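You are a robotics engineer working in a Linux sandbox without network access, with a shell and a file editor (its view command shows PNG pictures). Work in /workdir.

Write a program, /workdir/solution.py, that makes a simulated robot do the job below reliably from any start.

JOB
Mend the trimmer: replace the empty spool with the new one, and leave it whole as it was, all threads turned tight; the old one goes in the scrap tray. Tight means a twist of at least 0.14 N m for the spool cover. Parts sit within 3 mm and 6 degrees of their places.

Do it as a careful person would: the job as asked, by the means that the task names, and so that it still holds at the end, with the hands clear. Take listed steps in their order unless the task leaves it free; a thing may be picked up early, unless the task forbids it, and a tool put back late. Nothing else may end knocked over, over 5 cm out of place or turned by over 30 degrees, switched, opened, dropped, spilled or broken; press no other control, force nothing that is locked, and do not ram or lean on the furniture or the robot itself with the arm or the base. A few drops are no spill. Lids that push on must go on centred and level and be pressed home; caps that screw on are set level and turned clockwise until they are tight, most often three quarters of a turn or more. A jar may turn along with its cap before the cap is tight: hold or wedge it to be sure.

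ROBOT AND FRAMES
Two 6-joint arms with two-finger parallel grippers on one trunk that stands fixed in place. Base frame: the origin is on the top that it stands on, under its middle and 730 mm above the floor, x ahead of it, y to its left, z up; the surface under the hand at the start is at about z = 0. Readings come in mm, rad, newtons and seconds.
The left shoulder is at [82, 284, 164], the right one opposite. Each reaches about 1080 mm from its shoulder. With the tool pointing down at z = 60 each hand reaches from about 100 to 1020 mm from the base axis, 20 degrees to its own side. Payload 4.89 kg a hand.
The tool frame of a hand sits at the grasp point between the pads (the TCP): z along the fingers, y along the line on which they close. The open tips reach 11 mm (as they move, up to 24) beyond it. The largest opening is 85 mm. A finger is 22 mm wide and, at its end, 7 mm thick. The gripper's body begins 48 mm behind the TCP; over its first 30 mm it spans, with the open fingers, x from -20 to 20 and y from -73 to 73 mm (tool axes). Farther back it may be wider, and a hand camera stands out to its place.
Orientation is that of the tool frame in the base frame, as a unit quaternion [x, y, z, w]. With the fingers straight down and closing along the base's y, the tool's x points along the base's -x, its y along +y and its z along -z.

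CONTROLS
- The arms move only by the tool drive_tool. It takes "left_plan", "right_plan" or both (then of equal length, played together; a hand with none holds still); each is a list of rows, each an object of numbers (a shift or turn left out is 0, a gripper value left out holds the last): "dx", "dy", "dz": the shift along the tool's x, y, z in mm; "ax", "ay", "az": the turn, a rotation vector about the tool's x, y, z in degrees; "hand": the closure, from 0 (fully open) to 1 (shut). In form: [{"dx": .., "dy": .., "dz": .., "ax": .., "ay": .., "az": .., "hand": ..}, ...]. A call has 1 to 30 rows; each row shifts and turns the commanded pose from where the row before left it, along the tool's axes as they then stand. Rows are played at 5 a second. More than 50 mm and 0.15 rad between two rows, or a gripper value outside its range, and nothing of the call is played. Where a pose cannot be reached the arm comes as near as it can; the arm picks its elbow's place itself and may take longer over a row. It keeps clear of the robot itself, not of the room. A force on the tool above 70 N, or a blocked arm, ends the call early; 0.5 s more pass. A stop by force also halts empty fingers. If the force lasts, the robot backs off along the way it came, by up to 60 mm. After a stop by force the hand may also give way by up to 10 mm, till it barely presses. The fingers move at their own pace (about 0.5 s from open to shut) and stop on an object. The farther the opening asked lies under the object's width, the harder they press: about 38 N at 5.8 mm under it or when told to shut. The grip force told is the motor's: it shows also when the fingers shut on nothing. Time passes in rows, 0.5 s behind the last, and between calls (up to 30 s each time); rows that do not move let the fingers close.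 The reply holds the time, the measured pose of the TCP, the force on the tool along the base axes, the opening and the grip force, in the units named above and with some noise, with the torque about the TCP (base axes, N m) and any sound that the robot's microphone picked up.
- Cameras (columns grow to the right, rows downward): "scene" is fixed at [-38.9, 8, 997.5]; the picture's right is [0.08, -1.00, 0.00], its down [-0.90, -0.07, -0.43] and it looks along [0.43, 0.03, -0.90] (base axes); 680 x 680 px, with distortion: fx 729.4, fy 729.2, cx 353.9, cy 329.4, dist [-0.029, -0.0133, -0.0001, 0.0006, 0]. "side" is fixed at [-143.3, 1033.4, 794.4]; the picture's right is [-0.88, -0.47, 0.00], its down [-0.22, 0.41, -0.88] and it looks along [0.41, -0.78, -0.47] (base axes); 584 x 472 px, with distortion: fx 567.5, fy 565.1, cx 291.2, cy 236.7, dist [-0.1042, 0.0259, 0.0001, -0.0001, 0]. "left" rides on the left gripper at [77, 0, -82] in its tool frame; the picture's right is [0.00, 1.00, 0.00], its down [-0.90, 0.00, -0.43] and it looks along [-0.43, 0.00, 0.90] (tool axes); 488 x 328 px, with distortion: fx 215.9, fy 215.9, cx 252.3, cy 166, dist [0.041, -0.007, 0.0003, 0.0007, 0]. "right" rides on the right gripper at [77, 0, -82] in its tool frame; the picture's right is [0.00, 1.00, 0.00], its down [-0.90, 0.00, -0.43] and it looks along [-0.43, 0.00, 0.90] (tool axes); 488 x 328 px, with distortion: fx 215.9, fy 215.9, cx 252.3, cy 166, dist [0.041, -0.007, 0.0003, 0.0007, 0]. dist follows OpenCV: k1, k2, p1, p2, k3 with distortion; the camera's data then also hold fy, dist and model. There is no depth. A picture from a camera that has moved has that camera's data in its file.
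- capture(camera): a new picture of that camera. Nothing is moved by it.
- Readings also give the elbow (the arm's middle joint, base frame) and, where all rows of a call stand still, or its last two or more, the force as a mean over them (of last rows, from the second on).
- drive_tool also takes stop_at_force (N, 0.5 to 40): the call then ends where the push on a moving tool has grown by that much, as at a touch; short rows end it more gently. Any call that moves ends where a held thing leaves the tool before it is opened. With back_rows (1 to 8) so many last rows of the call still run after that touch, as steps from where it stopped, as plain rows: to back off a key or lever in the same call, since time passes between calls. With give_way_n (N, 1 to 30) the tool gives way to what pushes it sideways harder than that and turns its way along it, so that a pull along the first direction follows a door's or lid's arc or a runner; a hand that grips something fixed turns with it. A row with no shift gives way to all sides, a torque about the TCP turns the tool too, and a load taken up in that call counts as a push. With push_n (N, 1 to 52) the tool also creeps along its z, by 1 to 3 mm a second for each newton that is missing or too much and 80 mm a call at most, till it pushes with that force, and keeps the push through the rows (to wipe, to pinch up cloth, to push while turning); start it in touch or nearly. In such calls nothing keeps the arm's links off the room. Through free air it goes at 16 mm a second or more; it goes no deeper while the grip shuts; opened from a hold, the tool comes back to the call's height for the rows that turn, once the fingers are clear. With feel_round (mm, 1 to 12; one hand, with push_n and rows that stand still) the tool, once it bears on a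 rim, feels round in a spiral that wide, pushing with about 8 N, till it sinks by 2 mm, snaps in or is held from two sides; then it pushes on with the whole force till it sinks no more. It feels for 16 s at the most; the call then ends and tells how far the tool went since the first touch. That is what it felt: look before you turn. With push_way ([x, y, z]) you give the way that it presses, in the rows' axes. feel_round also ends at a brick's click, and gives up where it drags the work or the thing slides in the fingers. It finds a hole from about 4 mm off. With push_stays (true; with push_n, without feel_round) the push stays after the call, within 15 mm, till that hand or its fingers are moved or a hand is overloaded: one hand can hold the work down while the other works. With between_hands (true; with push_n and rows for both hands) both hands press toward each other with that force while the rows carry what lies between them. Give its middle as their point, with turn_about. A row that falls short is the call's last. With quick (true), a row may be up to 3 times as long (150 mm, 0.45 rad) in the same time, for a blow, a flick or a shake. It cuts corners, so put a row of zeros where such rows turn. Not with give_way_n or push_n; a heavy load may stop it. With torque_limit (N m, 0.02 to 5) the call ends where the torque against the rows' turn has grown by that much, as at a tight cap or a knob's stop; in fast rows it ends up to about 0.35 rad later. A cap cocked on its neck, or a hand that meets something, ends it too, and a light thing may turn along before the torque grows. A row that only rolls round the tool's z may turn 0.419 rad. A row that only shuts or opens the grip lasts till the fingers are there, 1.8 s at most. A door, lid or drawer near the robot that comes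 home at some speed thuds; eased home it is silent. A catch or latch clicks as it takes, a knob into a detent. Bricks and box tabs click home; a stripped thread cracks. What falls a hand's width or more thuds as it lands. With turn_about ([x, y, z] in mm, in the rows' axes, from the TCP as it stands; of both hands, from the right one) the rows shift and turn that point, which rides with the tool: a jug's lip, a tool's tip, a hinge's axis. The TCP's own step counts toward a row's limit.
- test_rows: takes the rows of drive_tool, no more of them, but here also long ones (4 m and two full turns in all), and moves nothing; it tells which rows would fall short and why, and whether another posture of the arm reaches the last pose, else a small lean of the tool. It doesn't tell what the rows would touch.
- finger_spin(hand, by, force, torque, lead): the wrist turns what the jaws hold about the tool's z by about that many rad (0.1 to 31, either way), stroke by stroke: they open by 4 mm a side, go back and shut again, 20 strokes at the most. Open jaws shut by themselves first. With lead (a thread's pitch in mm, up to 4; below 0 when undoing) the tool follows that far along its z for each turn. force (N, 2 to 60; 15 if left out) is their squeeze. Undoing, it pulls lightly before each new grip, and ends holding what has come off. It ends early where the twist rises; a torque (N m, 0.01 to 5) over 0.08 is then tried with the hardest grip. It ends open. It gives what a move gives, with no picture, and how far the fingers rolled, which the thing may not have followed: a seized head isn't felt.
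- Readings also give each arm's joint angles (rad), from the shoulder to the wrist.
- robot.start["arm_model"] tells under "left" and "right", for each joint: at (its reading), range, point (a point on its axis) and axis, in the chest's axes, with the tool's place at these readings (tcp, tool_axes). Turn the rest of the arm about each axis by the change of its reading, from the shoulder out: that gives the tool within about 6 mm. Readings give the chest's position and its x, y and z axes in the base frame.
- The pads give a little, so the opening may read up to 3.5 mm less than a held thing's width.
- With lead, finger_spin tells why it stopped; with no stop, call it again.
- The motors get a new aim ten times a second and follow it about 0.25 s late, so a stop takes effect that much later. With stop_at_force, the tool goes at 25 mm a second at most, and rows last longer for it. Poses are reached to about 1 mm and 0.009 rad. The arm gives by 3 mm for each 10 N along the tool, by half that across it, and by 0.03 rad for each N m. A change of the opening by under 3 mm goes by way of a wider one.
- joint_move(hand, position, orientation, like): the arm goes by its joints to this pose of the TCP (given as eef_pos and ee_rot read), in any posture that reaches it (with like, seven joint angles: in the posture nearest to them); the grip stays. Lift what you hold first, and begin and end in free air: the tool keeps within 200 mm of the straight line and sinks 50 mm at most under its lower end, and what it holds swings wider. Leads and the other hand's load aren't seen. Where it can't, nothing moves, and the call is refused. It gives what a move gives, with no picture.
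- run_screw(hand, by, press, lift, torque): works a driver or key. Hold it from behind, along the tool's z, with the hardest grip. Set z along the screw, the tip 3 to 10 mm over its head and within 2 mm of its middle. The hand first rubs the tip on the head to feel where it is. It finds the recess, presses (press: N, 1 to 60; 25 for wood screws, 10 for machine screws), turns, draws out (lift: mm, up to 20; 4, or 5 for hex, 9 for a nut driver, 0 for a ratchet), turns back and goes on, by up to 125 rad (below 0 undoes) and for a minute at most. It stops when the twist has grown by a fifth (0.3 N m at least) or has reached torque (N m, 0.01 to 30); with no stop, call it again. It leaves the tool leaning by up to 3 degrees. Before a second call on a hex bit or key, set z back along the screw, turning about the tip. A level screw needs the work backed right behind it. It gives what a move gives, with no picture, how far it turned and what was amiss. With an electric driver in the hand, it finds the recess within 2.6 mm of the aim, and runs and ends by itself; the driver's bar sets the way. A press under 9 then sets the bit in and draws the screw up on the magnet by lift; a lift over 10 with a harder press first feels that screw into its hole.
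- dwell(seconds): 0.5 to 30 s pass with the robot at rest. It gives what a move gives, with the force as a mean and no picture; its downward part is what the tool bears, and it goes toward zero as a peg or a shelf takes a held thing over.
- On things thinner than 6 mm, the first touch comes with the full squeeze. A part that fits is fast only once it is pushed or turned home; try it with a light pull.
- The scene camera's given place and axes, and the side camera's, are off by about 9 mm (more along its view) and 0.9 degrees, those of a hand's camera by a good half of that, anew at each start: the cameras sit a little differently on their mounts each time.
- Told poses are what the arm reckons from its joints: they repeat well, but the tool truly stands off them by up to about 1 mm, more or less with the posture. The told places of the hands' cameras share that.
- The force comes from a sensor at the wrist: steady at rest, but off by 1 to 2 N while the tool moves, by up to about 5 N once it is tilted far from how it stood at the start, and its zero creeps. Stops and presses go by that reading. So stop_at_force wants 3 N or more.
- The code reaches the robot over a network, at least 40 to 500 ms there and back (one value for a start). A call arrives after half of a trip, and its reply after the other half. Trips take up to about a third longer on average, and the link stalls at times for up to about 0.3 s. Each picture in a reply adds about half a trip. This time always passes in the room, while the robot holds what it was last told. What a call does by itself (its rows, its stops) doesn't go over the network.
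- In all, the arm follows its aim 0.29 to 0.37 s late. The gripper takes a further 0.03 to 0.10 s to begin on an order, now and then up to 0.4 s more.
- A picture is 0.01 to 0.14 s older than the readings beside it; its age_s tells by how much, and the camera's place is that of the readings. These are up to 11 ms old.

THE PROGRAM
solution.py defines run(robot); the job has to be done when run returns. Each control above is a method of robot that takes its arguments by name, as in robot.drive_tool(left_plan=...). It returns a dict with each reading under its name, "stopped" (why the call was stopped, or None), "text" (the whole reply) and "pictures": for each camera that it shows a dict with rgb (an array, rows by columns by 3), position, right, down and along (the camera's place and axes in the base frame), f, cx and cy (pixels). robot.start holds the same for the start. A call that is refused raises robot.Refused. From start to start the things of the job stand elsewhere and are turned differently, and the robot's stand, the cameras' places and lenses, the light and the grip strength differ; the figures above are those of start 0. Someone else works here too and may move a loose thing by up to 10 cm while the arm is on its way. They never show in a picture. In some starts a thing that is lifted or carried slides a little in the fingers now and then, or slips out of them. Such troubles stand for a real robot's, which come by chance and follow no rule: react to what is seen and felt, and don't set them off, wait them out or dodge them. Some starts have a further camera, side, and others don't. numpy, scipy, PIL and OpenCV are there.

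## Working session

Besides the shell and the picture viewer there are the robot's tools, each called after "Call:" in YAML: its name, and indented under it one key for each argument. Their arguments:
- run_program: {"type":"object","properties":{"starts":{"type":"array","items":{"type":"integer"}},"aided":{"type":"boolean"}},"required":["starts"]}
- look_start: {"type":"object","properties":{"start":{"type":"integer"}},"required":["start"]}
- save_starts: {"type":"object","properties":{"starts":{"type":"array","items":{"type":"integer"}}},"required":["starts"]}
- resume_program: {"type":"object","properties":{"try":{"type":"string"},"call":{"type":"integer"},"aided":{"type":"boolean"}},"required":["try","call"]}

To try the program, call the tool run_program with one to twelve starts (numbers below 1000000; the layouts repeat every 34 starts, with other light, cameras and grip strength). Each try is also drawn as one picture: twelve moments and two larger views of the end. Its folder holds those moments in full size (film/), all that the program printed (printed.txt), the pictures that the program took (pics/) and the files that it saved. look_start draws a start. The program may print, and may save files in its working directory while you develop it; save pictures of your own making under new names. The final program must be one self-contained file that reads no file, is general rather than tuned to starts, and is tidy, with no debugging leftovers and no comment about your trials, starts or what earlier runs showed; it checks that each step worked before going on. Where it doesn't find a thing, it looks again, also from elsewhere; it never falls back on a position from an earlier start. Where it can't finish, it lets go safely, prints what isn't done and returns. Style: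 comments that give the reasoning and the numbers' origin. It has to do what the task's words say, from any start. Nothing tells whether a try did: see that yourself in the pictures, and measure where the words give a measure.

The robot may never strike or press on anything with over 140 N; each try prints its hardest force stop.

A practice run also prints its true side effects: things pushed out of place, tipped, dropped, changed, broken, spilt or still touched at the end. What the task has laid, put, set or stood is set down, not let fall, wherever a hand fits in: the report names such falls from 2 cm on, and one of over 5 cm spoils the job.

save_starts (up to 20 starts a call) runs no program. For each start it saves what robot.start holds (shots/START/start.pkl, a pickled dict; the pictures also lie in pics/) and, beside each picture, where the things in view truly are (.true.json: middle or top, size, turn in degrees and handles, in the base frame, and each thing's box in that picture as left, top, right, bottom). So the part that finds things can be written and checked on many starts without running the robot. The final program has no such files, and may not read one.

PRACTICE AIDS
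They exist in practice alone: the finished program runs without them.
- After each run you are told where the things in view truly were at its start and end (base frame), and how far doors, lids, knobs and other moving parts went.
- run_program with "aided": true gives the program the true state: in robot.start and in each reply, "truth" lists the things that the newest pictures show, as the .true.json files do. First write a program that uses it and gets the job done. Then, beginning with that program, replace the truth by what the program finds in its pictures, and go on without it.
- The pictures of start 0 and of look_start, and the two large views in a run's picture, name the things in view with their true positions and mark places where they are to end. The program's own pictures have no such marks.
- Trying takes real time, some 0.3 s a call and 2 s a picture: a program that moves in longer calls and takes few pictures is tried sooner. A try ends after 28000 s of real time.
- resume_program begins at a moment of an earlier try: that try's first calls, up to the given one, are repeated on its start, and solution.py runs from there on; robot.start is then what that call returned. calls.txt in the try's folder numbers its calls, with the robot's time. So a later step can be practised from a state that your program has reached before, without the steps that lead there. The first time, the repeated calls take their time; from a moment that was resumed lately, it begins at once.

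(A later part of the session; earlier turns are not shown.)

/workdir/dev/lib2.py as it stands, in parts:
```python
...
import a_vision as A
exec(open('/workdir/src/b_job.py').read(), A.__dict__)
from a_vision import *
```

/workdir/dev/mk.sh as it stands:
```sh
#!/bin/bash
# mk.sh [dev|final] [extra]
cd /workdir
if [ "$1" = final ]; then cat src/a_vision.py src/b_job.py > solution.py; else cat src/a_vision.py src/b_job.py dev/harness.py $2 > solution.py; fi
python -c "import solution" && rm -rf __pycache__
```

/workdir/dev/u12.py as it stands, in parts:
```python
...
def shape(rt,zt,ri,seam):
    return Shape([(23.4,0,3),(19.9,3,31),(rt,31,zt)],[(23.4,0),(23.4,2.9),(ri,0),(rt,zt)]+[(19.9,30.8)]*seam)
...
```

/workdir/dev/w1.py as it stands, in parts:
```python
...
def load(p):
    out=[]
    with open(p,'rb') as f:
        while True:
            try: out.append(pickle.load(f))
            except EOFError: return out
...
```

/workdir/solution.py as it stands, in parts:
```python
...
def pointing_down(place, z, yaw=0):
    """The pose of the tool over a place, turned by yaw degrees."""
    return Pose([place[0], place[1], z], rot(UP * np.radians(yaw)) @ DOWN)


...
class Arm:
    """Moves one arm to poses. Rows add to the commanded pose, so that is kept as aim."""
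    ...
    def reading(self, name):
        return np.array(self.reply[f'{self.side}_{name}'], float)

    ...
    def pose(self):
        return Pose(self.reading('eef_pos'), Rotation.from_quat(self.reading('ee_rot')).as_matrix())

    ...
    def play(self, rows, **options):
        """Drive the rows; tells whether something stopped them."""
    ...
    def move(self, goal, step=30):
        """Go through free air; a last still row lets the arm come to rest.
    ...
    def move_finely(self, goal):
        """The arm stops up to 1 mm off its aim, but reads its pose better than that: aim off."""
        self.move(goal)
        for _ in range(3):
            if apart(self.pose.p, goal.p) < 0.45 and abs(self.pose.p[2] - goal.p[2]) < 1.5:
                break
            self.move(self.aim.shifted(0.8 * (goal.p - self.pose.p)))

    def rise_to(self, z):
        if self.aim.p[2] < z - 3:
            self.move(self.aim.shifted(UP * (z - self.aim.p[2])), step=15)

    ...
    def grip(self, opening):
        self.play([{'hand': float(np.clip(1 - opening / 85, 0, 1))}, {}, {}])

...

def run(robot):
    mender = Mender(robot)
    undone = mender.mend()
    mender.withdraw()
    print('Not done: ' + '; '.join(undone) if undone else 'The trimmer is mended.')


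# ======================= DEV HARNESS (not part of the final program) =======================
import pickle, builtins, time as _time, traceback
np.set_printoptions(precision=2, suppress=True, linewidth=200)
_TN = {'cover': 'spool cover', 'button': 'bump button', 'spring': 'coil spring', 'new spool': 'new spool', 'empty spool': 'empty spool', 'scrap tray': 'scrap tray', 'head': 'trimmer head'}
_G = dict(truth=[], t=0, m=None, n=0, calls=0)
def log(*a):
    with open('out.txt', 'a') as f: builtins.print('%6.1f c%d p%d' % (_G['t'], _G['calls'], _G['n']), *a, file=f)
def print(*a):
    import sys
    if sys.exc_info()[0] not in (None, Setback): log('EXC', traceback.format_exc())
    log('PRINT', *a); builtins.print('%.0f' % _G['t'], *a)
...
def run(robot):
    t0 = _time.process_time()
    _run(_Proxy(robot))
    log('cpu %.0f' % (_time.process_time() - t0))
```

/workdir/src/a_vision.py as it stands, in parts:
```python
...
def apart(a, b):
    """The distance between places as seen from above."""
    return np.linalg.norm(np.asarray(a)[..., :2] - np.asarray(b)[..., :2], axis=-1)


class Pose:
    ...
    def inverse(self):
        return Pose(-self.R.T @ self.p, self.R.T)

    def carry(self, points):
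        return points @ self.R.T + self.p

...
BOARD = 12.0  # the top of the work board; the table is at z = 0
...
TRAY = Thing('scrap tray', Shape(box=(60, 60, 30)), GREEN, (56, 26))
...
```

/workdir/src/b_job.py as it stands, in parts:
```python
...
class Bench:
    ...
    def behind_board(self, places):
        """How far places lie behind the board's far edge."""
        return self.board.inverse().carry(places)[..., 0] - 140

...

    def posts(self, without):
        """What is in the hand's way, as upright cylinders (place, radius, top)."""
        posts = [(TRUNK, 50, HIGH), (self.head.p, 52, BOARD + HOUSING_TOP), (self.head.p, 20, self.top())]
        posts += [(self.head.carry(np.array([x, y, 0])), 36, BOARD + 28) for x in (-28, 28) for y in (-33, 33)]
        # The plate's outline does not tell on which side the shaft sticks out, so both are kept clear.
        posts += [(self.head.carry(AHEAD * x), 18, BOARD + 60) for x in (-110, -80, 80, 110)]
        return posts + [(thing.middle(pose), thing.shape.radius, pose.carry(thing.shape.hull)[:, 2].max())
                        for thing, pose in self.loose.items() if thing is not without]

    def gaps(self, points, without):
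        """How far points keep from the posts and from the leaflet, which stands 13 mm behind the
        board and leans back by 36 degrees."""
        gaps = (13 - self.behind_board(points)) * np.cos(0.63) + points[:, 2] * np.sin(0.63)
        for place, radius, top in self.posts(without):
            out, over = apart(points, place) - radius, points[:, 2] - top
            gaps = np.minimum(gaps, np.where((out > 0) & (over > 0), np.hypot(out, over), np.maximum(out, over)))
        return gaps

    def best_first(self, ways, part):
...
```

```bash
cd /workdir && python - <<'E'
def sub(s,a,b):
    assert s.count(a)==1,(s.count(a),a); return s.replace(a,b)
p='src/b_job.py'; s=open(p).read()
s=sub(s,"def posts(self, without):","def posts(self, *without):")
s=sub(s,"for thing, pose in self.loose.items() if thing is not without]","for thing, pose in self.loose.items() if thing not in without]")
s=sub(s,'''    def gaps(self, points, without):
        """How far points keep from the posts and from the leaflet, which stands 13 mm behind the
        board and leans back by 36 degrees."""
        gaps = (13 - self.behind_board(points)) * np.cos(0.63) + points[:, 2] * np.sin(0.63)
        for place, radius, top in self.posts(without):
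            out, over = apart(points, place) - radius, points[:, 2] - top
            gaps = np.minimum(gaps, np.where((out > 0) & (over > 0), np.hypot(out, over), np.maximum(out, over)))
        return gaps
''','''    def gaps(self, points, part):
        """How far points keep from all but a part: from the posts, from the tray's walls, and from
        the leaflet, which stands 13 mm behind the board and leans back by 36 degrees."""
        gaps = (13 - self.behind_board(points)) * np.cos(0.63) + points[:, 2] * np.sin(0.63)
        # The walls are taken as thick as a finger is wide, so that none passes between its corners.
        off_wall = np.abs(np.abs(self.loose[TRAY].inverse().carry(points)[:, :2]).max(1) - 58) - 11
        obstacles = [(apart(points, place) - radius, top) for place, radius, top in self.posts(part, TRAY)]
        for out, top in obstacles + [(off_wall, BOARD + TRAY.shape.height)]:
            over = points[:, 2] - top
            gaps = np.minimum(gaps, np.where((out > 0) & (over > 0), np.hypot(out, over), np.maximum(out, over)))
        return gaps
''')
open(p,'w').write(s)
E
awk '$1>440 && $1<700' runs/036_start46/out.txt | grep -v "  stop\|resync" | cut -c1-165; awk '$1>300 && $1<360' runs/036_start51/out.txt | grep -v "  stop\|resync" | cut -c1-165
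```

```text
 440.1 c216 p39   support pick_up button 0.52 err [ 1.1   0.66 -0.1 ] tilt 0/0 at [296.0, 37.0, 31.0]
 442.3 c217 p39  closed button 40.0 [-0.22  0.   32.8 ] F [ 0.1 -0.1  0. ] yaw 0 lean 0 swivel -0
 448.4 c219 p39   sound ['heard: thud']
 448.4 c219 p39 PRINT put the button on: the move was stopped: stopped in row 8 (left hand): the held thing left the tool; the commanded pose is now the measured one
 456.2 c225 p41  ranked button 2 w 150 0.39 err [ 3.42 -4.16 -9.6 ] tilt 90/99 at [447.0, 85.0, 33.0] other [(0.0, [412, 65, 17])] 1.3s
 462.1 c229 p43  ranked button 2 w 150 0.45 err [ 0.3   1.17 -3.41] tilt 98/99 at [447.0, 85.0, 33.0] other [(0.0, [476, 45, 18])] 1.0s
 472.1 c233 p44  ranked button 3 w 20 0.43 err [ 0.34  0.82 -4.13] tilt 97/99 at [447.0, 85.0, 33.0] other [] 0.9s
 490.7 c245 p45   support pick_up button 0.22 err [0.65 3.48 1.16] tilt 89/99 at [447.0, 85.0, 33.0]
 492.9 c246 p45  closed button 39.6 [19.73 -0.   27.27] F [ 1.2 -0.4  0.6] yaw 96 lean 19 swivel 69
 514.0 c254 p45  lower button [330.64  32.53  35.4 ] above 0.2 off [-0.36  0.16] yaw -60 lean 21
 517.7 c256 p45 PRINT put the button on: the button was askew in the hand, and is set down for a new grip
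 529.2 c263 p47  ranked button 2 w 150 0.41 err [-1.65  0.44  2.47] tilt 89/99 at [343.0, 23.0, 33.0] other [(0.0, [373, 32, 18])] 1.1s
 538.6 c267 p48  ranked button 3 w 20 0.40 err [ 2.28 -1.43  2.26] tilt 89/99 at [343.0, 23.0, 33.0] other [] 0.9s
 553.1 c276 p49   support pick_up button 0.19 err [ 2.58 -1.29  0.81] tilt 89/99 at [343.0, 23.0, 33.0]
 553.1 c276 p49 PRINT put the button on: the button is not between the fingers
 566.0 c283 p51  ranked button 2 w 150 0.45 err [-1.65  0.18  2.41] tilt 89/99 at [343.0, 23.0, 33.0] other [(0.0, [323, 68, 18])] 0.9s
 576.0 c287 p52  ranked button 3 w 20 0.49 err [ 0.91 -0.84 -1.83] tilt 98/99 at [343.0, 23.0, 33.0] other [] 1.0s
 589.2 c295 p53   support pick_up button 0.58 err [ 1.   -1.05 -0.26] tilt 98/99 at [343.0, 23.0, 33.0]
 591.5 c296 p53  closed button 39.6 [-20.69   0.    23.47] F [0.2 0.4 0.3] yaw 119 lean 19 swivel -79
 609.1 c303 p53  lower button [330.64  32.53  35.4 ] above -2.0 off [-0.01 -0.  ] yaw 45 lean 11
 612.6 c305 p53 PRINT put the button on: the button was askew in the hand, and is set down for a new grip
 623.7 c312 p55  ranked button 2 w 150 0.39 err [ 2.92  1.79 -9.48] tilt 13/99 at [318.0, 19.0, 33.0] other [(0.0, [290, 51, 23])] 0.9s
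 629.8 c315 p56  ranked button 3 w 20 0.37 err [-0.57 -0.07 -1.21] tilt 100/99 at [318.0, 19.0, 33.0] other [] 0.8s
 647.1 c323 p57   support pick_up button 0.62 err [-0.61 -0.18 -0.58] tilt 100/99 at [318.0, 19.0, 33.0]
 649.3 c324 p57  closed button 39.6 [-17.9   -0.    30.19] F [ 1.1  0.2 -1.7] yaw 46 lean 39 swivel -60
 665.9 c330 p57  lower button [330.64  32.53  20.58] above 1.6 off [-0.01  0.07] yaw -0 lean 39
 669.4 c332 p57 PRINT put the button on: the button was askew in the hand, and is set down for a new grip
 680.5 c339 p59  ranked button 2 w 150 0.73 err [ 0.95  0.28 -0.1 ] tilt 0/0 at [333.0, 35.0, 31.0] other [(0.0, [338, -7, 18])] 1.0s
 687.9 c343 p60  ranked button 3 w 20 0.72 err [ 1.16  0.38 -0.04] tilt 0/0 at [333.0, 35.0, 31.0] other [] 0.8s
 698.4 c349 p61   support pick_up button 0.55 err [ 1.86  1.04 -0.04] tilt 0/0 at [333.0, 35.0, 31.0]
 300.2 c138 p21  closed new spool 30.1 [-5.75 -0.   55.38] F [ 0.4 -0.4  1.5] yaw 43 lean 11 swivel -11
 302.9 c139 p21 PRINT put the new spool on: the move was stopped: stopped in row 9 (left hand): the held thing left the tool; the commanded pose is now the measured 
 313.1 c146 p23  ranked new spool 2 w 150 0.73 err [ 0.15 -0.63 -1.14] tilt 12/13 at [208.0, -21.0, 32.0] other [(0.17, [193, -14, 53])] 1.2s
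 321.0 c150 p24  ranked new spool 3 w 20 0.72 err [ 0.02 -0.56 -0.6 ] tilt 12/13 at [208.0, -21.0, 32.0] other [(0.11, [204, -2, 57])] 1.0s
 334.2 c158 p25   support pick_up new spool 0.73 err [-0.38 -0.57 -0.69] tilt 12/13 at [208.0, -21.0, 32.0]
 336.3 c159 p25  closed new spool 30.1 [-6.17  0.   55.3 ] F [ 1.3 -0.9  1.1] yaw 29 lean 6 swivel -10
 353.6 c167 p25  lower new spool [291.67 -84.77  12.  ] above 0.1 off [ 0.29 -0.13] yaw -0 lean 10
 357.0 c169 p25 PRINT put the new spool on: the new spool was askew in the hand, and is set down for a new grip
```

```bash
cd /workdir && dev/mk.sh final && cp solution.py dev/final_v6.py
```

```text
(no output)
```

Call:
run_program:
  starts: [120,121,122,123,124,125,126,127,128,129,130,131]

```text
start 120: the program ran to its end; ended at 586 s after 336 calls; force stops 0; side effects: none; picture: runs/037_start120/film.png
truly, at the start (base frame, mm): new spool middle [234.0, 18.0, 35.0], turned 103.0 degrees; bump button middle [360.0, 130.0, 129.0], turned -90.0 degrees; spool cover middle [360.0, 130.0, 107.0], turned -90.0 degrees; scrap tray top [425.0, -145.0, 16.0], turned 90.0 degrees; leaflet middle [615.0, 130.0, 133.0], turned -90.0 degrees; trimmer head middle [395.0, 130.0, 72.0], turned -90.0 degrees; scrap tray middle [425.0, -145.0, 27.0], turned -90.0 degrees; cream work board middle [365.0, 130.0, 6.0], turned -90.0 degrees
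truly, at the end (base frame, mm): new spool middle [359.0, 130.0, 93.0], turned 100.0 degrees; bump button middle [358.0, 129.0, 129.0], turned -90.0 degrees; spool cover middle [359.0, 130.0, 107.0], turned -91.0 degrees; empty spool middle [427.0, -146.0, 39.0], turned -90.0 degrees; scrap tray top [425.0, -145.0, 16.0], turned 90.0 degrees; scrap tray middle [425.0, -145.0, 27.0], turned -90.0 degrees; trimmer head middle [394.0, 130.0, 72.0], turned -90.0 degrees; grease tin middle [670.0, -290.0, 31.0], turned -90.0 degrees; leaflet middle [615.0, 130.0, 133.0], turned -90.0 degrees; blue t-shirt middle [333.0, -453.0, 48.0], its own corners (two of the hem, then the upper outer ends) [[427.0, -444.0, 8.0], [323.0, -472.0, 6.0], [414.0, -324.0, 16.0], [402.0, -512.0, 5.0]], the middle of its top edge [223.0, -420.0, 9.0], 12% lying open; washing basket middle [325.0, -430.0, 43.0], turned -90.0 degrees; cream work board middle [365.0, 130.0, 6.0], turned -90.0 degrees
put the new spool on: the new spool is no longer where it was seen
The trimmer is mended.

start 121: the program ran to its end; ended at 518 s after 318 calls; force stops 0; side effects: none; picture: runs/037_start121/film.png
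truly, at the start (base frame, mm): new spool middle [239.0, 26.0, 35.0], turned 12.0 degrees; bump button middle [360.0, 130.0, 129.0], turned -90.0 degrees; spool cover middle [360.0, 130.0, 107.0], turned -90.0 degrees; scrap tray top [425.0, -145.0, 16.0], turned 90.0 degrees; scrap tray middle [425.0, -145.0, 27.0], turned -90.0 degrees; grease tin middle [670.0, -290.0, 31.0], turned -90.0 degrees; leaflet middle [623.0, 133.0, 133.0], turned -90.0 degrees; hand cleaner tin middle [660.0, -410.0, 50.0], turned -90.0 degrees; trimmer head middle [395.0, 130.0, 72.0], turned -90.0 degrees; cream work board middle [365.0, 130.0, 6.0], turned -90.0 degrees
truly, at the end (base frame, mm): new spool middle [359.0, 130.0, 93.0], turned 11.0 degrees; bump button middle [360.0, 130.0, 129.0], turned -90.0 degrees; spool cover middle [360.0, 130.0, 107.0], turned -90.0 degrees; empty spool middle [428.0, -147.0, 39.0], turned -90.0 degrees; scrap tray top [425.0, -145.0, 16.0], turned 90.0 degrees; scrap tray middle [425.0, -145.0, 27.0], turned -90.0 degrees; trimmer head middle [395.0, 130.0, 72.0], turned -90.0 degrees; grease tin middle [670.0, -290.0, 31.0], turned -90.0 degrees; leaflet middle [623.0, 133.0, 133.0], turned -90.0 degrees; blue t-shirt middle [333.0, -453.0, 48.0], its own corners (two of the hem, then the upper outer ends) [[427.0, -444.0, 8.0], [323.0, -472.0, 6.0], [414.0, -324.0, 16.0], [402.0, -512.0, 5.0]], the middle of its top edge [223.0, -420.0, 9.0], 12% lying open; washing basket middle [325.0, -430.0, 43.0], turned -90.0 degrees; cream work board middle [365.0, 130.0, 6.0], turned -90.0 degrees; hand cleaner tin middle [660.0, -410.0, 50.0], turned -90.0 degrees
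The trimmer is mended.

start 122: the program ran to its end; ended at 553 s after 340 calls; force stops 0; side effects: none; picture: runs/037_start122/film.png
truly, at the start (base frame, mm): new spool middle [234.0, -108.0, 35.0], turned 88.0 degrees; bump button middle [360.0, 80.0, 129.0], turned -90.0 degrees; spool cover middle [360.0, 80.0, 107.0], turned -90.0 degrees; scrap tray top [425.0, -195.0, 16.0], turned 90.0 degrees; scrap tray middle [425.0, -195.0, 27.0], turned -90.0 degrees; grease tin middle [670.0, -340.0, 31.0], turned -90.0 degrees; hand cleaner tin middle [660.0, -460.0, 50.0], turned -90.0 degrees; leaflet middle [626.0, 64.0, 133.0], turned -88.0 degrees; blue t-shirt middle [333.0, -503.0, 48.0], its own corners (two of the hem, then the upper outer ends) [[427.0, -494.0, 8.0], [323.0, -522.0, 6.0], [414.0, -374.0, 16.0], [402.0, -562.0, 5.0]], the middle of its top edge [223.0, -470.0, 9.0], 12% lying open; washing basket middle [325.0, -480.0, 43.0], turned -90.0 degrees; trimmer head middle [395.0, 80.0, 72.0], turned -90.0 degrees
truly, at the end (base frame, mm): new spool middle [360.0, 80.0, 93.0], turned 88.0 degrees; bump button middle [360.0, 80.0, 129.0], turned -90.0 degrees; spool cover middle [359.0, 80.0, 107.0], turned -91.0 degrees; empty spool middle [427.0, -195.0, 39.0], turned -90.0 degrees; scrap tray top [425.0, -195.0, 16.0], turned 90.0 degrees; scrap tray middle [425.0, -195.0, 27.0], turned -90.0 degrees; leaflet middle [626.0, 64.0, 133.0], turned -88.0 degrees; trimmer head middle [394.0, 80.0, 72.0], turned -90.0 degrees; grease tin middle [670.0, -340.0, 31.0], turned -90.0 degrees; cream work board middle [365.0, 80.0, 6.0], turned -90.0 degrees; blue t-shirt middle [333.0, -503.0, 48.0], its own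 corners (two of the hem, then the upper outer ends) [[427.0, -494.0, 8.0], [323.0, -522.0, 6.0], [414.0, -374.0, 16.0], [402.0, -562.0, 5.0]], the middle of its top edge [223.0, -470.0, 9.0], 12% lying open; washing basket middle [325.0, -480.0, 43.0], turned -90.0 degrees
put the spring on: the spring slipped out
The trimmer is mended.

start 123: the program ran to its end; ended at 581 s after 363 calls; force stops 0; side effects: none; picture: runs/037_start123/film.png
truly, at the start (base frame, mm): new spool middle [197.0, -129.0, 30.0], turned -44.0 degrees; bump button middle [360.0, 30.0, 129.0], turned -90.0 degrees; spool cover middle [360.0, 30.0, 107.0], turned -90.0 degrees; scrap tray top [367.0, -130.0, 16.0], turned -159.0 degrees; leaflet middle [615.0, 30.0, 133.0], turned -90.0 degrees; grease tin middle [670.0, -390.0, 31.0], turned -90.0 degrees; hand cleaner tin middle [660.0, -510.0, 50.0], turned -90.0 degrees; trimmer head middle [395.0, 30.0, 72.0], turned -90.0 degrees; cream work board middle [365.0, 30.0, 6.0], turned -90.0 degrees; scrap tray middle [367.0, -130.0, 27.0], turned 21.0 degrees; blue t-shirt middle [333.0, -552.0, 48.0], its own corners (two of the hem, then the upper outer ends) [[427.0, -544.0, 8.0], [323.0, -571.0, 6.0], [414.0, -423.0, 16.0], [403.0, -612.0, 5.0]], the middle of its top edge [223.0, -520.0, 9.0], 12% lying open; washing basket middle [325.0, -530.0, 43.0], turned -90.0 degrees; grinding paste tin middle [630.0, -620.0, 24.0], turned -90.0 degrees
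truly, at the end (base frame, mm): new spool middle [359.0, 30.0, 93.0], turned -29.0 degrees; bump button middle [359.0, 31.0, 129.0], turned -83.0 degrees; spool cover middle [359.0, 31.0, 107.0], turned -91.0 degrees; empty spool middle [368.0, -129.0, 39.0], turned -94.0 degrees; scrap tray top [367.0, -130.0, 16.0], turned -159.0 degrees; scrap tray middle [367.0, -130.0, 27.0], turned 21.0 degrees; trimmer head middle [394.0, 30.0, 72.0], turned -90.0 degrees; cream work board middle [365.0, 30.0, 6.0], turned -90.0 degrees; leaflet middle [615.0, 30.0, 133.0], turned -90.0 degrees
put the new spool on: the new spool was askew in the hand, and is set down for a new grip
The trimmer is mended.

start 124: the program ran to its end; ended at 541 s after 340 calls; force stops 0; side effects: none; picture: runs/037_start124/film.png
truly, at the start (base frame, mm): new spool middle [219.0, 8.0, 34.0], turned -160.0 degrees; bump button middle [360.0, 130.0, 129.0], turned -90.0 degrees; spool cover middle [360.0, 130.0, 107.0], turned -90.0 degrees; scrap tray top [425.0, -145.0, 16.0], turned 90.0 degrees; scrap tray middle [425.0, -145.0, 27.0], turned -90.0 degrees; leaflet middle [627.0, 80.0, 133.0], turned -91.0 degrees; grease tin middle [670.0, -290.0, 31.0], turned -90.0 degrees; trimmer head middle [395.0, 130.0, 72.0], turned -90.0 degrees; cream work board middle [365.0, 130.0, 6.0], turned -90.0 degrees; hand cleaner tin middle [660.0, -410.0, 50.0], turned -90.0 degrees
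truly, at the end (base frame, mm): new spool middle [360.0, 130.0, 93.0], turned 141.0 degrees; bump button middle [360.0, 130.0, 129.0], turned -90.0 degrees; spool cover middle [360.0, 130.0, 107.0], turned -91.0 degrees; empty spool middle [425.0, -145.0, 39.0], turned -90.0 degrees; scrap tray top [425.0, -145.0, 16.0], turned 90.0 degrees; scrap tray middle [425.0, -145.0, 27.0], turned -90.0 degrees; leaflet middle [627.0, 80.0, 133.0], turned -91.0 degrees; trimmer head middle [395.0, 130.0, 72.0], turned -90.0 degrees; grease tin middle [670.0, -290.0, 31.0], turned -90.0 degrees; blue t-shirt middle [333.0, -453.0, 48.0], its own corners (two of the hem, then the upper outer ends) [[427.0, -444.0, 8.0], [323.0, -472.0, 6.0], [414.0, -324.0, 16.0], [402.0, -512.0, 5.0]], the middle of its top edge [223.0, -420.0, 9.0], 12% lying open; washing basket middle [325.0, -430.0, 43.0], turned -90.0 degrees; cream work board middle [365.0, 130.0, 6.0], turned -90.0 degrees
put the new spool on: the new spool was askew in the hand, and is set down for a new grip
The trimmer is mended.

start 125: the program ran to its end; ended at 544 s after 327 calls; force stops 0; side effects: none; picture: runs/037_start125/film.png
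truly, at the start (base frame, mm): new spool middle [273.0, 9.0, 35.0], turned 89.0 degrees; bump button middle [360.0, 130.0, 129.0], turned -90.0 degrees; spool cover middle [360.0, 130.0, 107.0], turned -90.0 degrees; scrap tray top [425.0, -145.0, 16.0], turned 90.0 degrees; leaflet middle [620.0, 118.0, 133.0], turned -90.0 degrees; scrap tray middle [425.0, -145.0, 27.0], turned -90.0 degrees; trimmer head middle [395.0, 130.0, 72.0], turned -90.0 degrees; cream work board middle [365.0, 130.0, 6.0], turned -90.0 degrees
truly, at the end (base frame, mm): new spool middle [360.0, 129.0, 93.0], turned 89.0 degrees; bump button middle [359.0, 129.0, 129.0], turned -90.0 degrees; spool cover middle [360.0, 130.0, 107.0], turned -96.0 degrees; empty spool middle [426.0, -147.0, 39.0], turned -90.0 degrees; scrap tray top [425.0, -145.0, 16.0], turned 90.0 degrees; scrap tray middle [425.0, -145.0, 27.0], turned -90.0 degrees; leaflet middle [620.0, 118.0, 133.0], turned -90.0 degrees; trimmer head middle [395.0, 130.0, 72.0], turned -90.0 degrees; grease tin middle [670.0, -290.0, 31.0], turned -90.0 degrees; blue t-shirt middle [333.0, -452.0, 48.0], its own corners (two of the hem, then the upper outer ends) [[427.0, -444.0, 8.0], [323.0, -471.0, 6.0], [414.0, -323.0, 16.0], [402.0, -512.0, 5.0]], the middle of its top edge [223.0, -420.0, 9.0], 12% lying open; washing basket middle [325.0, -430.0, 43.0], turned -90.0 degrees; cream work board middle [365.0, 130.0, 6.0], turned -90.0 degrees; hand cleaner tin middle [660.0, -410.0, 50.0], turned -90.0 degrees
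The trimmer is mended.

start 126: the program ran to its end; ended at 584 s after 345 calls; force stops 0; side effects: none; picture: runs/037_start126/film.png
truly, at the start (base frame, mm): new spool middle [209.0, -57.0, 32.0], turned -94.0 degrees; bump button middle [360.0, 130.0, 129.0], turned -90.0 degrees; spool cover middle [360.0, 130.0, 107.0], turned -90.0 degrees; scrap tray top [425.0, -145.0, 16.0], turned 90.0 degrees; leaflet middle [620.0, 210.0, 133.0], turned -91.0 degrees; scrap tray middle [425.0, -145.0, 27.0], turned -90.0 degrees; trimmer head middle [395.0, 130.0, 72.0], turned -90.0 degrees; cream work board middle [365.0, 130.0, 6.0], turned -90.0 degrees
truly, at the end (base frame, mm): new spool middle [360.0, 131.0, 93.0], turned -96.0 degrees; bump button middle [360.0, 130.0, 129.0], turned -90.0 degrees; spool cover middle [359.0, 130.0, 107.0], turned -92.0 degrees; empty spool middle [427.0, -145.0, 39.0], turned -90.0 degrees; scrap tray top [425.0, -145.0, 16.0], turned 90.0 degrees; scrap tray middle [425.0, -145.0, 27.0], turned -90.0 degrees; trimmer head middle [394.0, 130.0, 72.0], turned -90.0 degrees; grease tin middle [670.0, -290.0, 31.0], turned -90.0 degrees; blue t-shirt middle [333.0, -453.0, 48.0], its own corners (two of the hem, then the upper outer ends) [[427.0, -444.0, 8.0], [323.0, -472.0, 6.0], [414.0, -324.0, 16.0], [402.0, -512.0, 5.0]], the middle of its top edge [223.0, -420.0, 9.0], 12% lying open; washing basket middle [325.0, -430.0, 43.0], turned -90.0 degrees; cream work board middle [365.0, 130.0, 6.0], turned -90.0 degrees; hand cleaner tin middle [660.0, -410.0, 50.0], turned -90.0 degrees
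put the new spool on: the new spool was askew in the hand, and is set down for a new grip
The trimmer is mended.

start 127: the program ran to its end; ended at 518 s after 317 calls; force stops 0; side effects: none; picture: runs/037_start127/film.png
truly, at the start (base frame, mm): new spool middle [231.0, -23.0, 35.0], turned -18.0 degrees; bump button middle [360.0, 130.0, 129.0], turned -90.0 degrees; spool cover middle [360.0, 130.0, 107.0], turned -90.0 degrees; scrap tray top [425.0, -145.0, 16.0], turned 90.0 degrees; scrap tray middle [425.0, -145.0, 27.0], turned -90.0 degrees; leaflet middle [615.0, 130.0, 133.0], turned -90.0 degrees; trimmer head middle [395.0, 130.0, 72.0], turned -90.0 degrees
truly, at the end (base frame, mm): new spool middle [360.0, 131.0, 93.0], turned -18.0 degrees; bump button middle [360.0, 131.0, 129.0], turned -90.0 degrees; spool cover middle [360.0, 131.0, 107.0], turned -91.0 degrees; empty spool middle [427.0, -144.0, 39.0], turned -98.0 degrees; scrap tray top [425.0, -145.0, 16.0], turned 90.0 degrees; scrap tray middle [425.0, -145.0, 27.0], turned -90.0 degrees; trimmer head middle [395.0, 131.0, 72.0], turned -90.0 degrees; leaflet middle [615.0, 130.0, 133.0], turned -90.0 degrees; grease tin middle [670.0, -290.0, 31.0], turned -90.0 degrees; cream work board middle [365.0, 130.0, 6.0], turned -90.0 degrees; blue t-shirt middle [333.0, -453.0, 48.0], its own corners (two of the hem, then the upper outer ends) [[427.0, -444.0, 8.0], [323.0, -472.0, 6.0], [414.0, -324.0, 16.0], [402.0, -512.0, 5.0]], the middle of its top edge [223.0, -420.0, 9.0], 12% lying open; washing basket middle [325.0, -430.0, 43.0], turned -90.0 degrees
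The trimmer is mended.

start 128: the program ran to its end; ended at 604 s after 363 calls; force stops 0; side effects: none; picture: runs/037_start128/film.png
truly, at the start (base frame, mm): new spool middle [210.0, 39.0, 32.0], turned 125.0 degrees; bump button middle [360.0, 130.0, 129.0], turned -90.0 degrees; spool cover middle [360.0, 130.0, 107.0], turned -90.0 degrees; scrap tray top [425.0, -145.0, 16.0], turned 90.0 degrees; scrap tray middle [425.0, -145.0, 27.0], turned -90.0 degrees; grease tin middle [670.0, -290.0, 31.0], turned -90.0 degrees; leaflet middle [624.0, 118.0, 133.0], turned -89.0 degrees; hand cleaner tin middle [660.0, -410.0, 50.0], turned -90.0 degrees; trimmer head middle [395.0, 130.0, 72.0], turned -90.0 degrees; cream work board middle [365.0, 130.0, 6.0], turned -90.0 degrees
truly, at the end (base frame, mm): new spool middle [360.0, 129.0, 93.0], turned 48.0 degrees; bump button middle [359.0, 129.0, 129.0], turned -90.0 degrees; spool cover middle [360.0, 130.0, 107.0], turned -92.0 degrees; empty spool middle [428.0, -147.0, 39.0], turned -90.0 degrees; scrap tray top [425.0, -145.0, 16.0], turned 90.0 degrees; scrap tray middle [425.0, -145.0, 27.0], turned -90.0 degrees; trimmer head middle [395.0, 130.0, 72.0], turned -90.0 degrees; leaflet middle [624.0, 118.0, 133.0], turned -89.0 degrees; grease tin middle [670.0, -290.0, 31.0], turned -90.0 degrees; blue t-shirt middle [333.0, -453.0, 48.0], its own corners (two of the hem, then the upper outer ends) [[427.0, -444.0, 8.0], [323.0, -472.0, 6.0], [414.0, -324.0, 16.0], [402.0, -512.0, 5.0]], the middle of its top edge [223.0, -420.0, 9.0], 12% lying open; washing basket middle [325.0, -430.0, 43.0], turned -90.0 degrees; cream work board middle [365.0, 130.0, 6.0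], turned -90.0 degrees
put the spring on: the spring is no longer where it was seen
put the spring on: the spring was askew in the hand, and is set down for a new grip
The trimmer is mended.

start 129: the program ran to its end; ended at 658 s after 320 calls; force stops 0; side effects: none; picture: runs/037_start129/film.png
truly, at the start (base frame, mm): new spool middle [277.0, -70.0, 35.0], turned -85.0 degrees; bump button middle [360.0, 130.0, 129.0], turned -90.0 degrees; spool cover middle [360.0, 130.0, 107.0], turned -90.0 degrees; scrap tray top [425.0, -145.0, 16.0], turned 90.0 degrees; leaflet middle [620.0, 103.0, 133.0], turned -91.0 degrees; scrap tray middle [425.0, -145.0, 27.0], turned -90.0 degrees; trimmer head middle [395.0, 130.0, 72.0], turned -90.0 degrees
truly, at the end (base frame, mm): new spool middle [360.0, 129.0, 93.0], turned -85.0 degrees; bump button middle [360.0, 129.0, 129.0], turned -90.0 degrees; spool cover middle [360.0, 130.0, 107.0], turned -86.0 degrees; empty spool middle [427.0, -146.0, 39.0], turned -90.0 degrees; scrap tray top [425.0, -145.0, 16.0], turned 90.0 degrees; scrap tray middle [425.0, -145.0, 27.0], turned -90.0 degrees; leaflet middle [620.0, 103.0, 133.0], turned -91.0 degrees; trimmer head middle [395.0, 130.0, 72.0], turned -90.0 degrees; grease tin middle [670.0, -290.0, 31.0], turned -90.0 degrees; blue t-shirt middle [333.0, -453.0, 48.0], its own corners (two of the hem, then the upper outer ends) [[427.0, -444.0, 8.0], [323.0, -472.0, 6.0], [414.0, -324.0, 16.0], [402.0, -512.0, 5.0]], the middle of its top edge [223.0, -420.0, 9.0], 12% lying open; cream work board middle [365.0, 130.0, 6.0], turned -90.0 degrees; washing basket middle [325.0, -430.0, 43.0], turned -90.0 degrees; hand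 cleaner tin middle [660.0, -410.0, 50.0], turned -90.0 degrees
The trimmer is mended.

start 130: the program ran to its end; ended at 618 s after 329 calls; force stops 0; side effects: none; picture: runs/037_start130/film.png
truly, at the start (base frame, mm): new spool middle [258.0, 4.0, 35.0], turned -102.0 degrees; bump button middle [360.0, 180.0, 129.0], turned -90.0 degrees; spool cover middle [360.0, 180.0, 107.0], turned -90.0 degrees; scrap tray top [425.0, -95.0, 16.0], turned 90.0 degrees; scrap tray middle [425.0, -95.0, 27.0], turned -90.0 degrees; leaflet middle [618.0, 176.0, 133.0], turned -90.0 degrees; grease tin middle [670.0, -240.0, 31.0], turned -90.0 degrees; trimmer head middle [395.0, 180.0, 72.0], turned -90.0 degrees
truly, at the end (base frame, mm): new spool middle [360.0, 180.0, 93.0], turned -103.0 degrees; bump button middle [359.0, 180.0, 129.0], turned -90.0 degrees; spool cover middle [359.0, 180.0, 107.0], turned -90.0 degrees; empty spool middle [427.0, -97.0, 39.0], turned -90.0 degrees; scrap tray top [425.0, -95.0, 16.0], turned 90.0 degrees; scrap tray middle [425.0, -95.0, 27.0], turned -90.0 degrees; trimmer head middle [394.0, 180.0, 72.0], turned -90.0 degrees; leaflet middle [618.0, 176.0, 133.0], turned -90.0 degrees; grease tin middle [670.0, -240.0, 31.0], turned -90.0 degrees; blue t-shirt middle [333.0, -403.0, 48.0], its own corners (two of the hem, then the upper outer ends) [[427.0, -394.0, 8.0], [323.0, -422.0, 6.0], [414.0, -274.0, 16.0], [402.0, -462.0, 5.0]], the middle of its top edge [223.0, -370.0, 9.0], 12% lying open; washing basket middle [325.0, -380.0, 43.0], turned -90.0 degrees; cream work board middle [365.0, 180.0, 6.0], turned -90.0 degrees
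put the cover on: the cover is no longer where it was seen
The trimmer is mended.

start 131: the program ran to its end; ended at 525 s after 319 calls; force stops 0; side effects: none; picture: runs/037_start131/film.png
truly, at the start (base frame, mm): new spool middle [283.0, -149.0, 35.0], turned 76.0 degrees; bump button middle [360.0, 80.0, 129.0], turned -90.0 degrees; spool cover middle [360.0, 80.0, 107.0], turned -90.0 degrees; scrap tray top [425.0, -195.0, 16.0], turned 90.0 degrees; leaflet middle [619.0, 96.0, 133.0], turned -90.0 degrees; scrap tray middle [425.0, -195.0, 27.0], turned -90.0 degrees; grease tin middle [670.0, -340.0, 31.0], turned -90.0 degrees; trimmer head middle [395.0, 80.0, 72.0], turned -90.0 degrees; hand cleaner tin middle [660.0, -460.0, 50.0], turned -90.0 degrees; blue t-shirt middle [333.0, -503.0, 48.0], its own corners (two of the hem, then the upper outer ends) [[427.0, -494.0, 8.0], [323.0, -522.0, 6.0], [414.0, -374.0, 16.0], [402.0, -562.0, 5.0]], the middle of its top edge [223.0, -470.0, 9.0], 12% lying open; washing basket middle [325.0, -480.0, 43.0], turned -90.0 degrees; cream work board middle [365.0, 80.0, 6.0], turned -90.0 degrees
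truly, at the end (base frame, mm): new spool middle [360.0, 82.0, 93.0], turned 74.0 degrees; bump button middle [360.0, 82.0, 129.0], turned -91.0 degrees; spool cover middle [359.0, 81.0, 107.0], turned -92.0 degrees; empty spool middle [425.0, -194.0, 39.0], turned -91.0 degrees; scrap tray top [425.0, -195.0, 16.0], turned 90.0 degrees; scrap tray middle [425.0, -195.0, 27.0], turned -90.0 degrees; trimmer head middle [394.0, 81.0, 72.0], turned -91.0 degrees; grease tin middle [670.0, -340.0, 31.0], turned -90.0 degrees; leaflet middle [619.0, 96.0, 133.0], turned -90.0 degrees; cream work board middle [365.0, 80.0, 6.0], turned -90.0 degrees; blue t-shirt middle [333.0, -503.0, 48.0], its own corners (two of the hem, then the upper outer ends) [[427.0, -494.0, 8.0], [323.0, -522.0, 6.0], [414.0, -374.0, 16.0], [402.0, -562.0, 5.0]], the middle of its top edge [223.0, -470.0, 9.0], 12% lying open; washing basket middle [325.0, -480.0, 43.0], turned -90.0 degrees
The trimmer is mended.
```

```bash
cd /workdir && python - <<'E'
import cv2,numpy as np,glob,json
ims=[]
for s in range(120,132):
    fs=sorted(glob.glob(f'runs/037_start{s}/pics/*_left.png'))
    held=[f for f in fs if abs(json.load(open(f[:-4]+'.json'))['position'][2]-296)<3 and 355<json.load(open(f[:-4]+'.json'))['position'][0]<378]
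    f=held[-2]   # the look at the head with the button in the hand
    im=cv2.imread(f).astype(np.float32); im=(np.clip(im/np.percentile(im,99),0,1)**.8*255).astype(np.uint8)[0:230,175:335]
    im=cv2.resize(im,None,fx=1.4,fy=1.4,interpolation=cv2.INTER_CUBIC); cv2.putText(im,str(s),(5,18),0,.6,(0,0,255),2); ims.append(im)
cv2.imwrite('view/a.png',np.vstack([np.hstack(ims[:6]),np.hstack(ims[6:])]))
E
python - <<'E'
s=open('/workdir/dev/final_v6.py').read()
s=s[:s.index('def run(robot):')]+'''def run(robot):
    arm = Arm.__new__(Arm); arm.robot, arm.side, arm.reply = robot, 'left', robot.start
    arm.play([{}]); arm.aim = arm.pose
    c = (360, 130)
    arm.move(pointing_down(c, 250)); arm.grip(78); arm.move_finely(pointing_down(c, 170)); arm.move_finely(pointing_down(c, 124.5))
    arm.play([{}] * 3); idle = arm.reading('torque')[2]; arm.grip(0)
    y0 = arm.pose.R
    for sign, n in ((1, 4), (-1, 12)):
        out = []
        for _ in range(n):
            arm.play([{'az': 1.5 * sign}, {}, {}, {}]); t = arm.reading('torque')[2] - idle
            out.append('%.1f:%.2f' % (np.degrees(Rotation.from_matrix(y0.T @ arm.pose.R).as_rotvec()[2]), t))
            if sign > 0 and t > .45: break
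        print(out)
    arm.grip(78); arm.rise_to(250)
'''
open('/workdir/solution.py','w').write(s)
E
```

```text
(no output)
```

View /workdir/view/a.png

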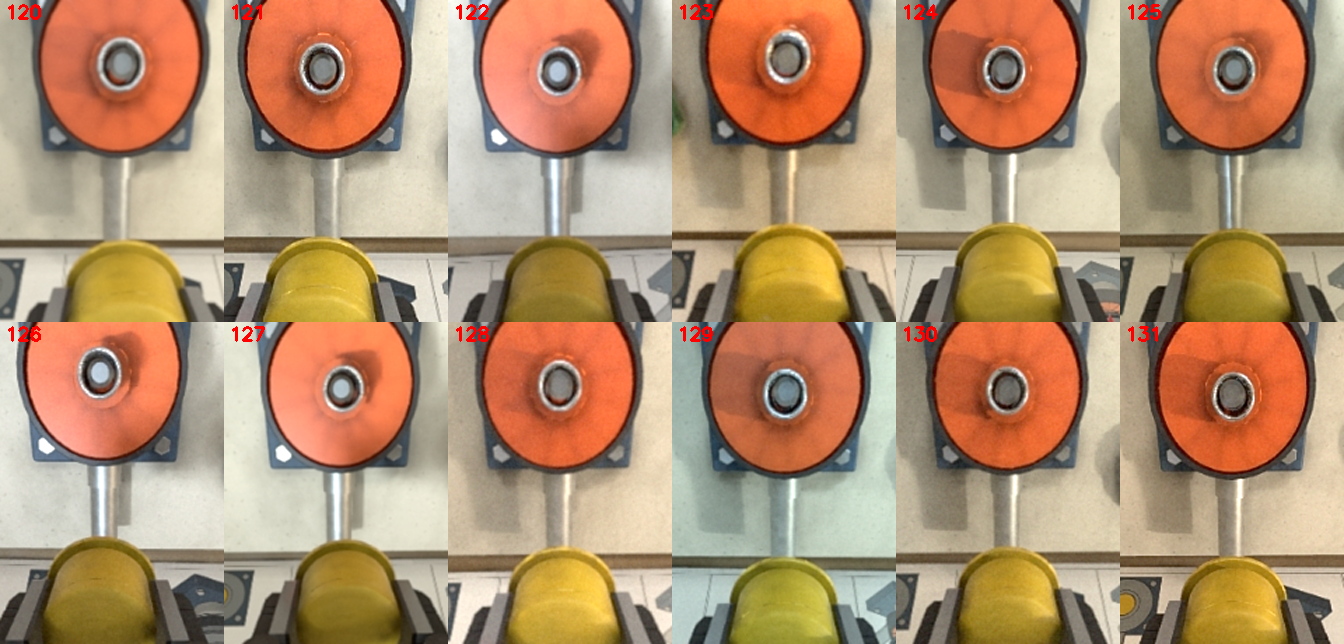

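Call:
resume_program:
  try: "037_start129"
  call: 320

```text
start 129: the program crashed; ended at 659 s after 1 calls; force stops 0; side effects: none; picture: runs/038_start129/film.png
truly, at the start (base frame, mm): new spool middle [277.0, -70.0, 35.0], turned -85.0 degrees; bump button middle [360.0, 130.0, 129.0], turned -90.0 degrees; spool cover middle [360.0, 130.0, 107.0], turned -90.0 degrees; scrap tray top [425.0, -145.0, 16.0], turned 90.0 degrees; leaflet middle [620.0, 103.0, 133.0], turned -91.0 degrees; scrap tray middle [425.0, -145.0, 27.0], turned -90.0 degrees; trimmer head middle [395.0, 130.0, 72.0], turned -90.0 degrees
truly, at the end (base frame, mm): new spool middle [360.0, 129.0, 93.0], turned -85.0 degrees; bump button middle [360.0, 129.0, 129.0], turned -90.0 degrees; spool cover middle [360.0, 130.0, 107.0], turned -86.0 degrees; empty spool middle [427.0, -146.0, 39.0], turned -90.0 degrees; scrap tray top [425.0, -145.0, 16.0], turned 90.0 degrees; scrap tray middle [425.0, -145.0, 27.0], turned -90.0 degrees; leaflet middle [620.0, 103.0, 133.0], turned -91.0 degrees; trimmer head middle [395.0, 130.0, 72.0], turned -90.0 degrees; grease tin middle [670.0, -290.0, 31.0], turned -90.0 degrees; blue t-shirt middle [333.0, -453.0, 48.0], its own corners (two of the hem, then the upper outer ends) [[427.0, -444.0, 8.0], [323.0, -472.0, 6.0], [414.0, -324.0, 16.0], [402.0, -512.0, 5.0]], the middle of its top edge [223.0, -420.0, 9.0], 12% lying open; cream work board middle [365.0, 130.0, 6.0], turned -90.0 degrees; washing basket middle [325.0, -430.0, 43.0], turned -90.0 degrees; hand cleaner tin middle [660.0, -410.0, 50.0], turned -90.0 degrees
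Traceback (most recent call last):
  File "solution.py", line 1167, in run
    arm.play([{}]); arm.aim = arm.pose
    ~~~~~~~~^^^^^^
  File "solution.py", line 548, in play
    self.aim = self.aim @ Pose(values[:3], rot(np.radians(values[3:])))
               ^^^^^^^^
AttributeError: 'Arm' object has no attribute 'aim'
```

```bash
cd /workdir && sed -i 's/    arm.play(\[{}\]); arm.aim = arm.pose/    arm.aim = arm.pose/' solution.py
```

```text
(no output)
```

Call:
resume_program:
  try: "037_start129"
  call: 320

```text
start 129: the program ran to its end; ended at 702 s after 22 calls; force stops 0; side effects: none; picture: runs/039_start129/film.png
truly, at the start (base frame, mm): new spool middle [277.0, -70.0, 35.0], turned -85.0 degrees; bump button middle [360.0, 130.0, 129.0], turned -90.0 degrees; spool cover middle [360.0, 130.0, 107.0], turned -90.0 degrees; scrap tray top [425.0, -145.0, 16.0], turned 90.0 degrees; leaflet middle [620.0, 103.0, 133.0], turned -91.0 degrees; scrap tray middle [425.0, -145.0, 27.0], turned -90.0 degrees; trimmer head middle [395.0, 130.0, 72.0], turned -90.0 degrees
truly, at the end (base frame, mm): bump button middle [360.0, 129.0, 129.0], turned -90.0 degrees; spool cover middle [360.0, 130.0, 107.0], turned -69.0 degrees; empty spool middle [427.0, -146.0, 39.0], turned -90.0 degrees; scrap tray top [425.0, -145.0, 16.0], turned 90.0 degrees; trimmer head middle [395.0, 130.0, 72.0], turned -90.0 degrees; cream work board middle [365.0, 130.0, 6.0], turned -90.0 degrees; leaflet middle [620.0, 103.0, 133.0], turned -91.0 degrees; scrap tray middle [425.0, -145.0, 27.0], turned -90.0 degrees
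['0.6:0.55']
['0.6:-0.23', '-1.0:-0.26', '-2.5:-0.27', '-4.2:-0.24', '-5.6:-0.25', '-7.1:-0.24', '-8.8:-0.23', '-10.0:-0.22', '-11.6:-0.22', '-13.4:-0.20', '-14.8:-0.18', '-16.2:-0.17']
```

```bash
cd /workdir && cp dev/final_v6.py solution.py
```

```text
(no output)
```

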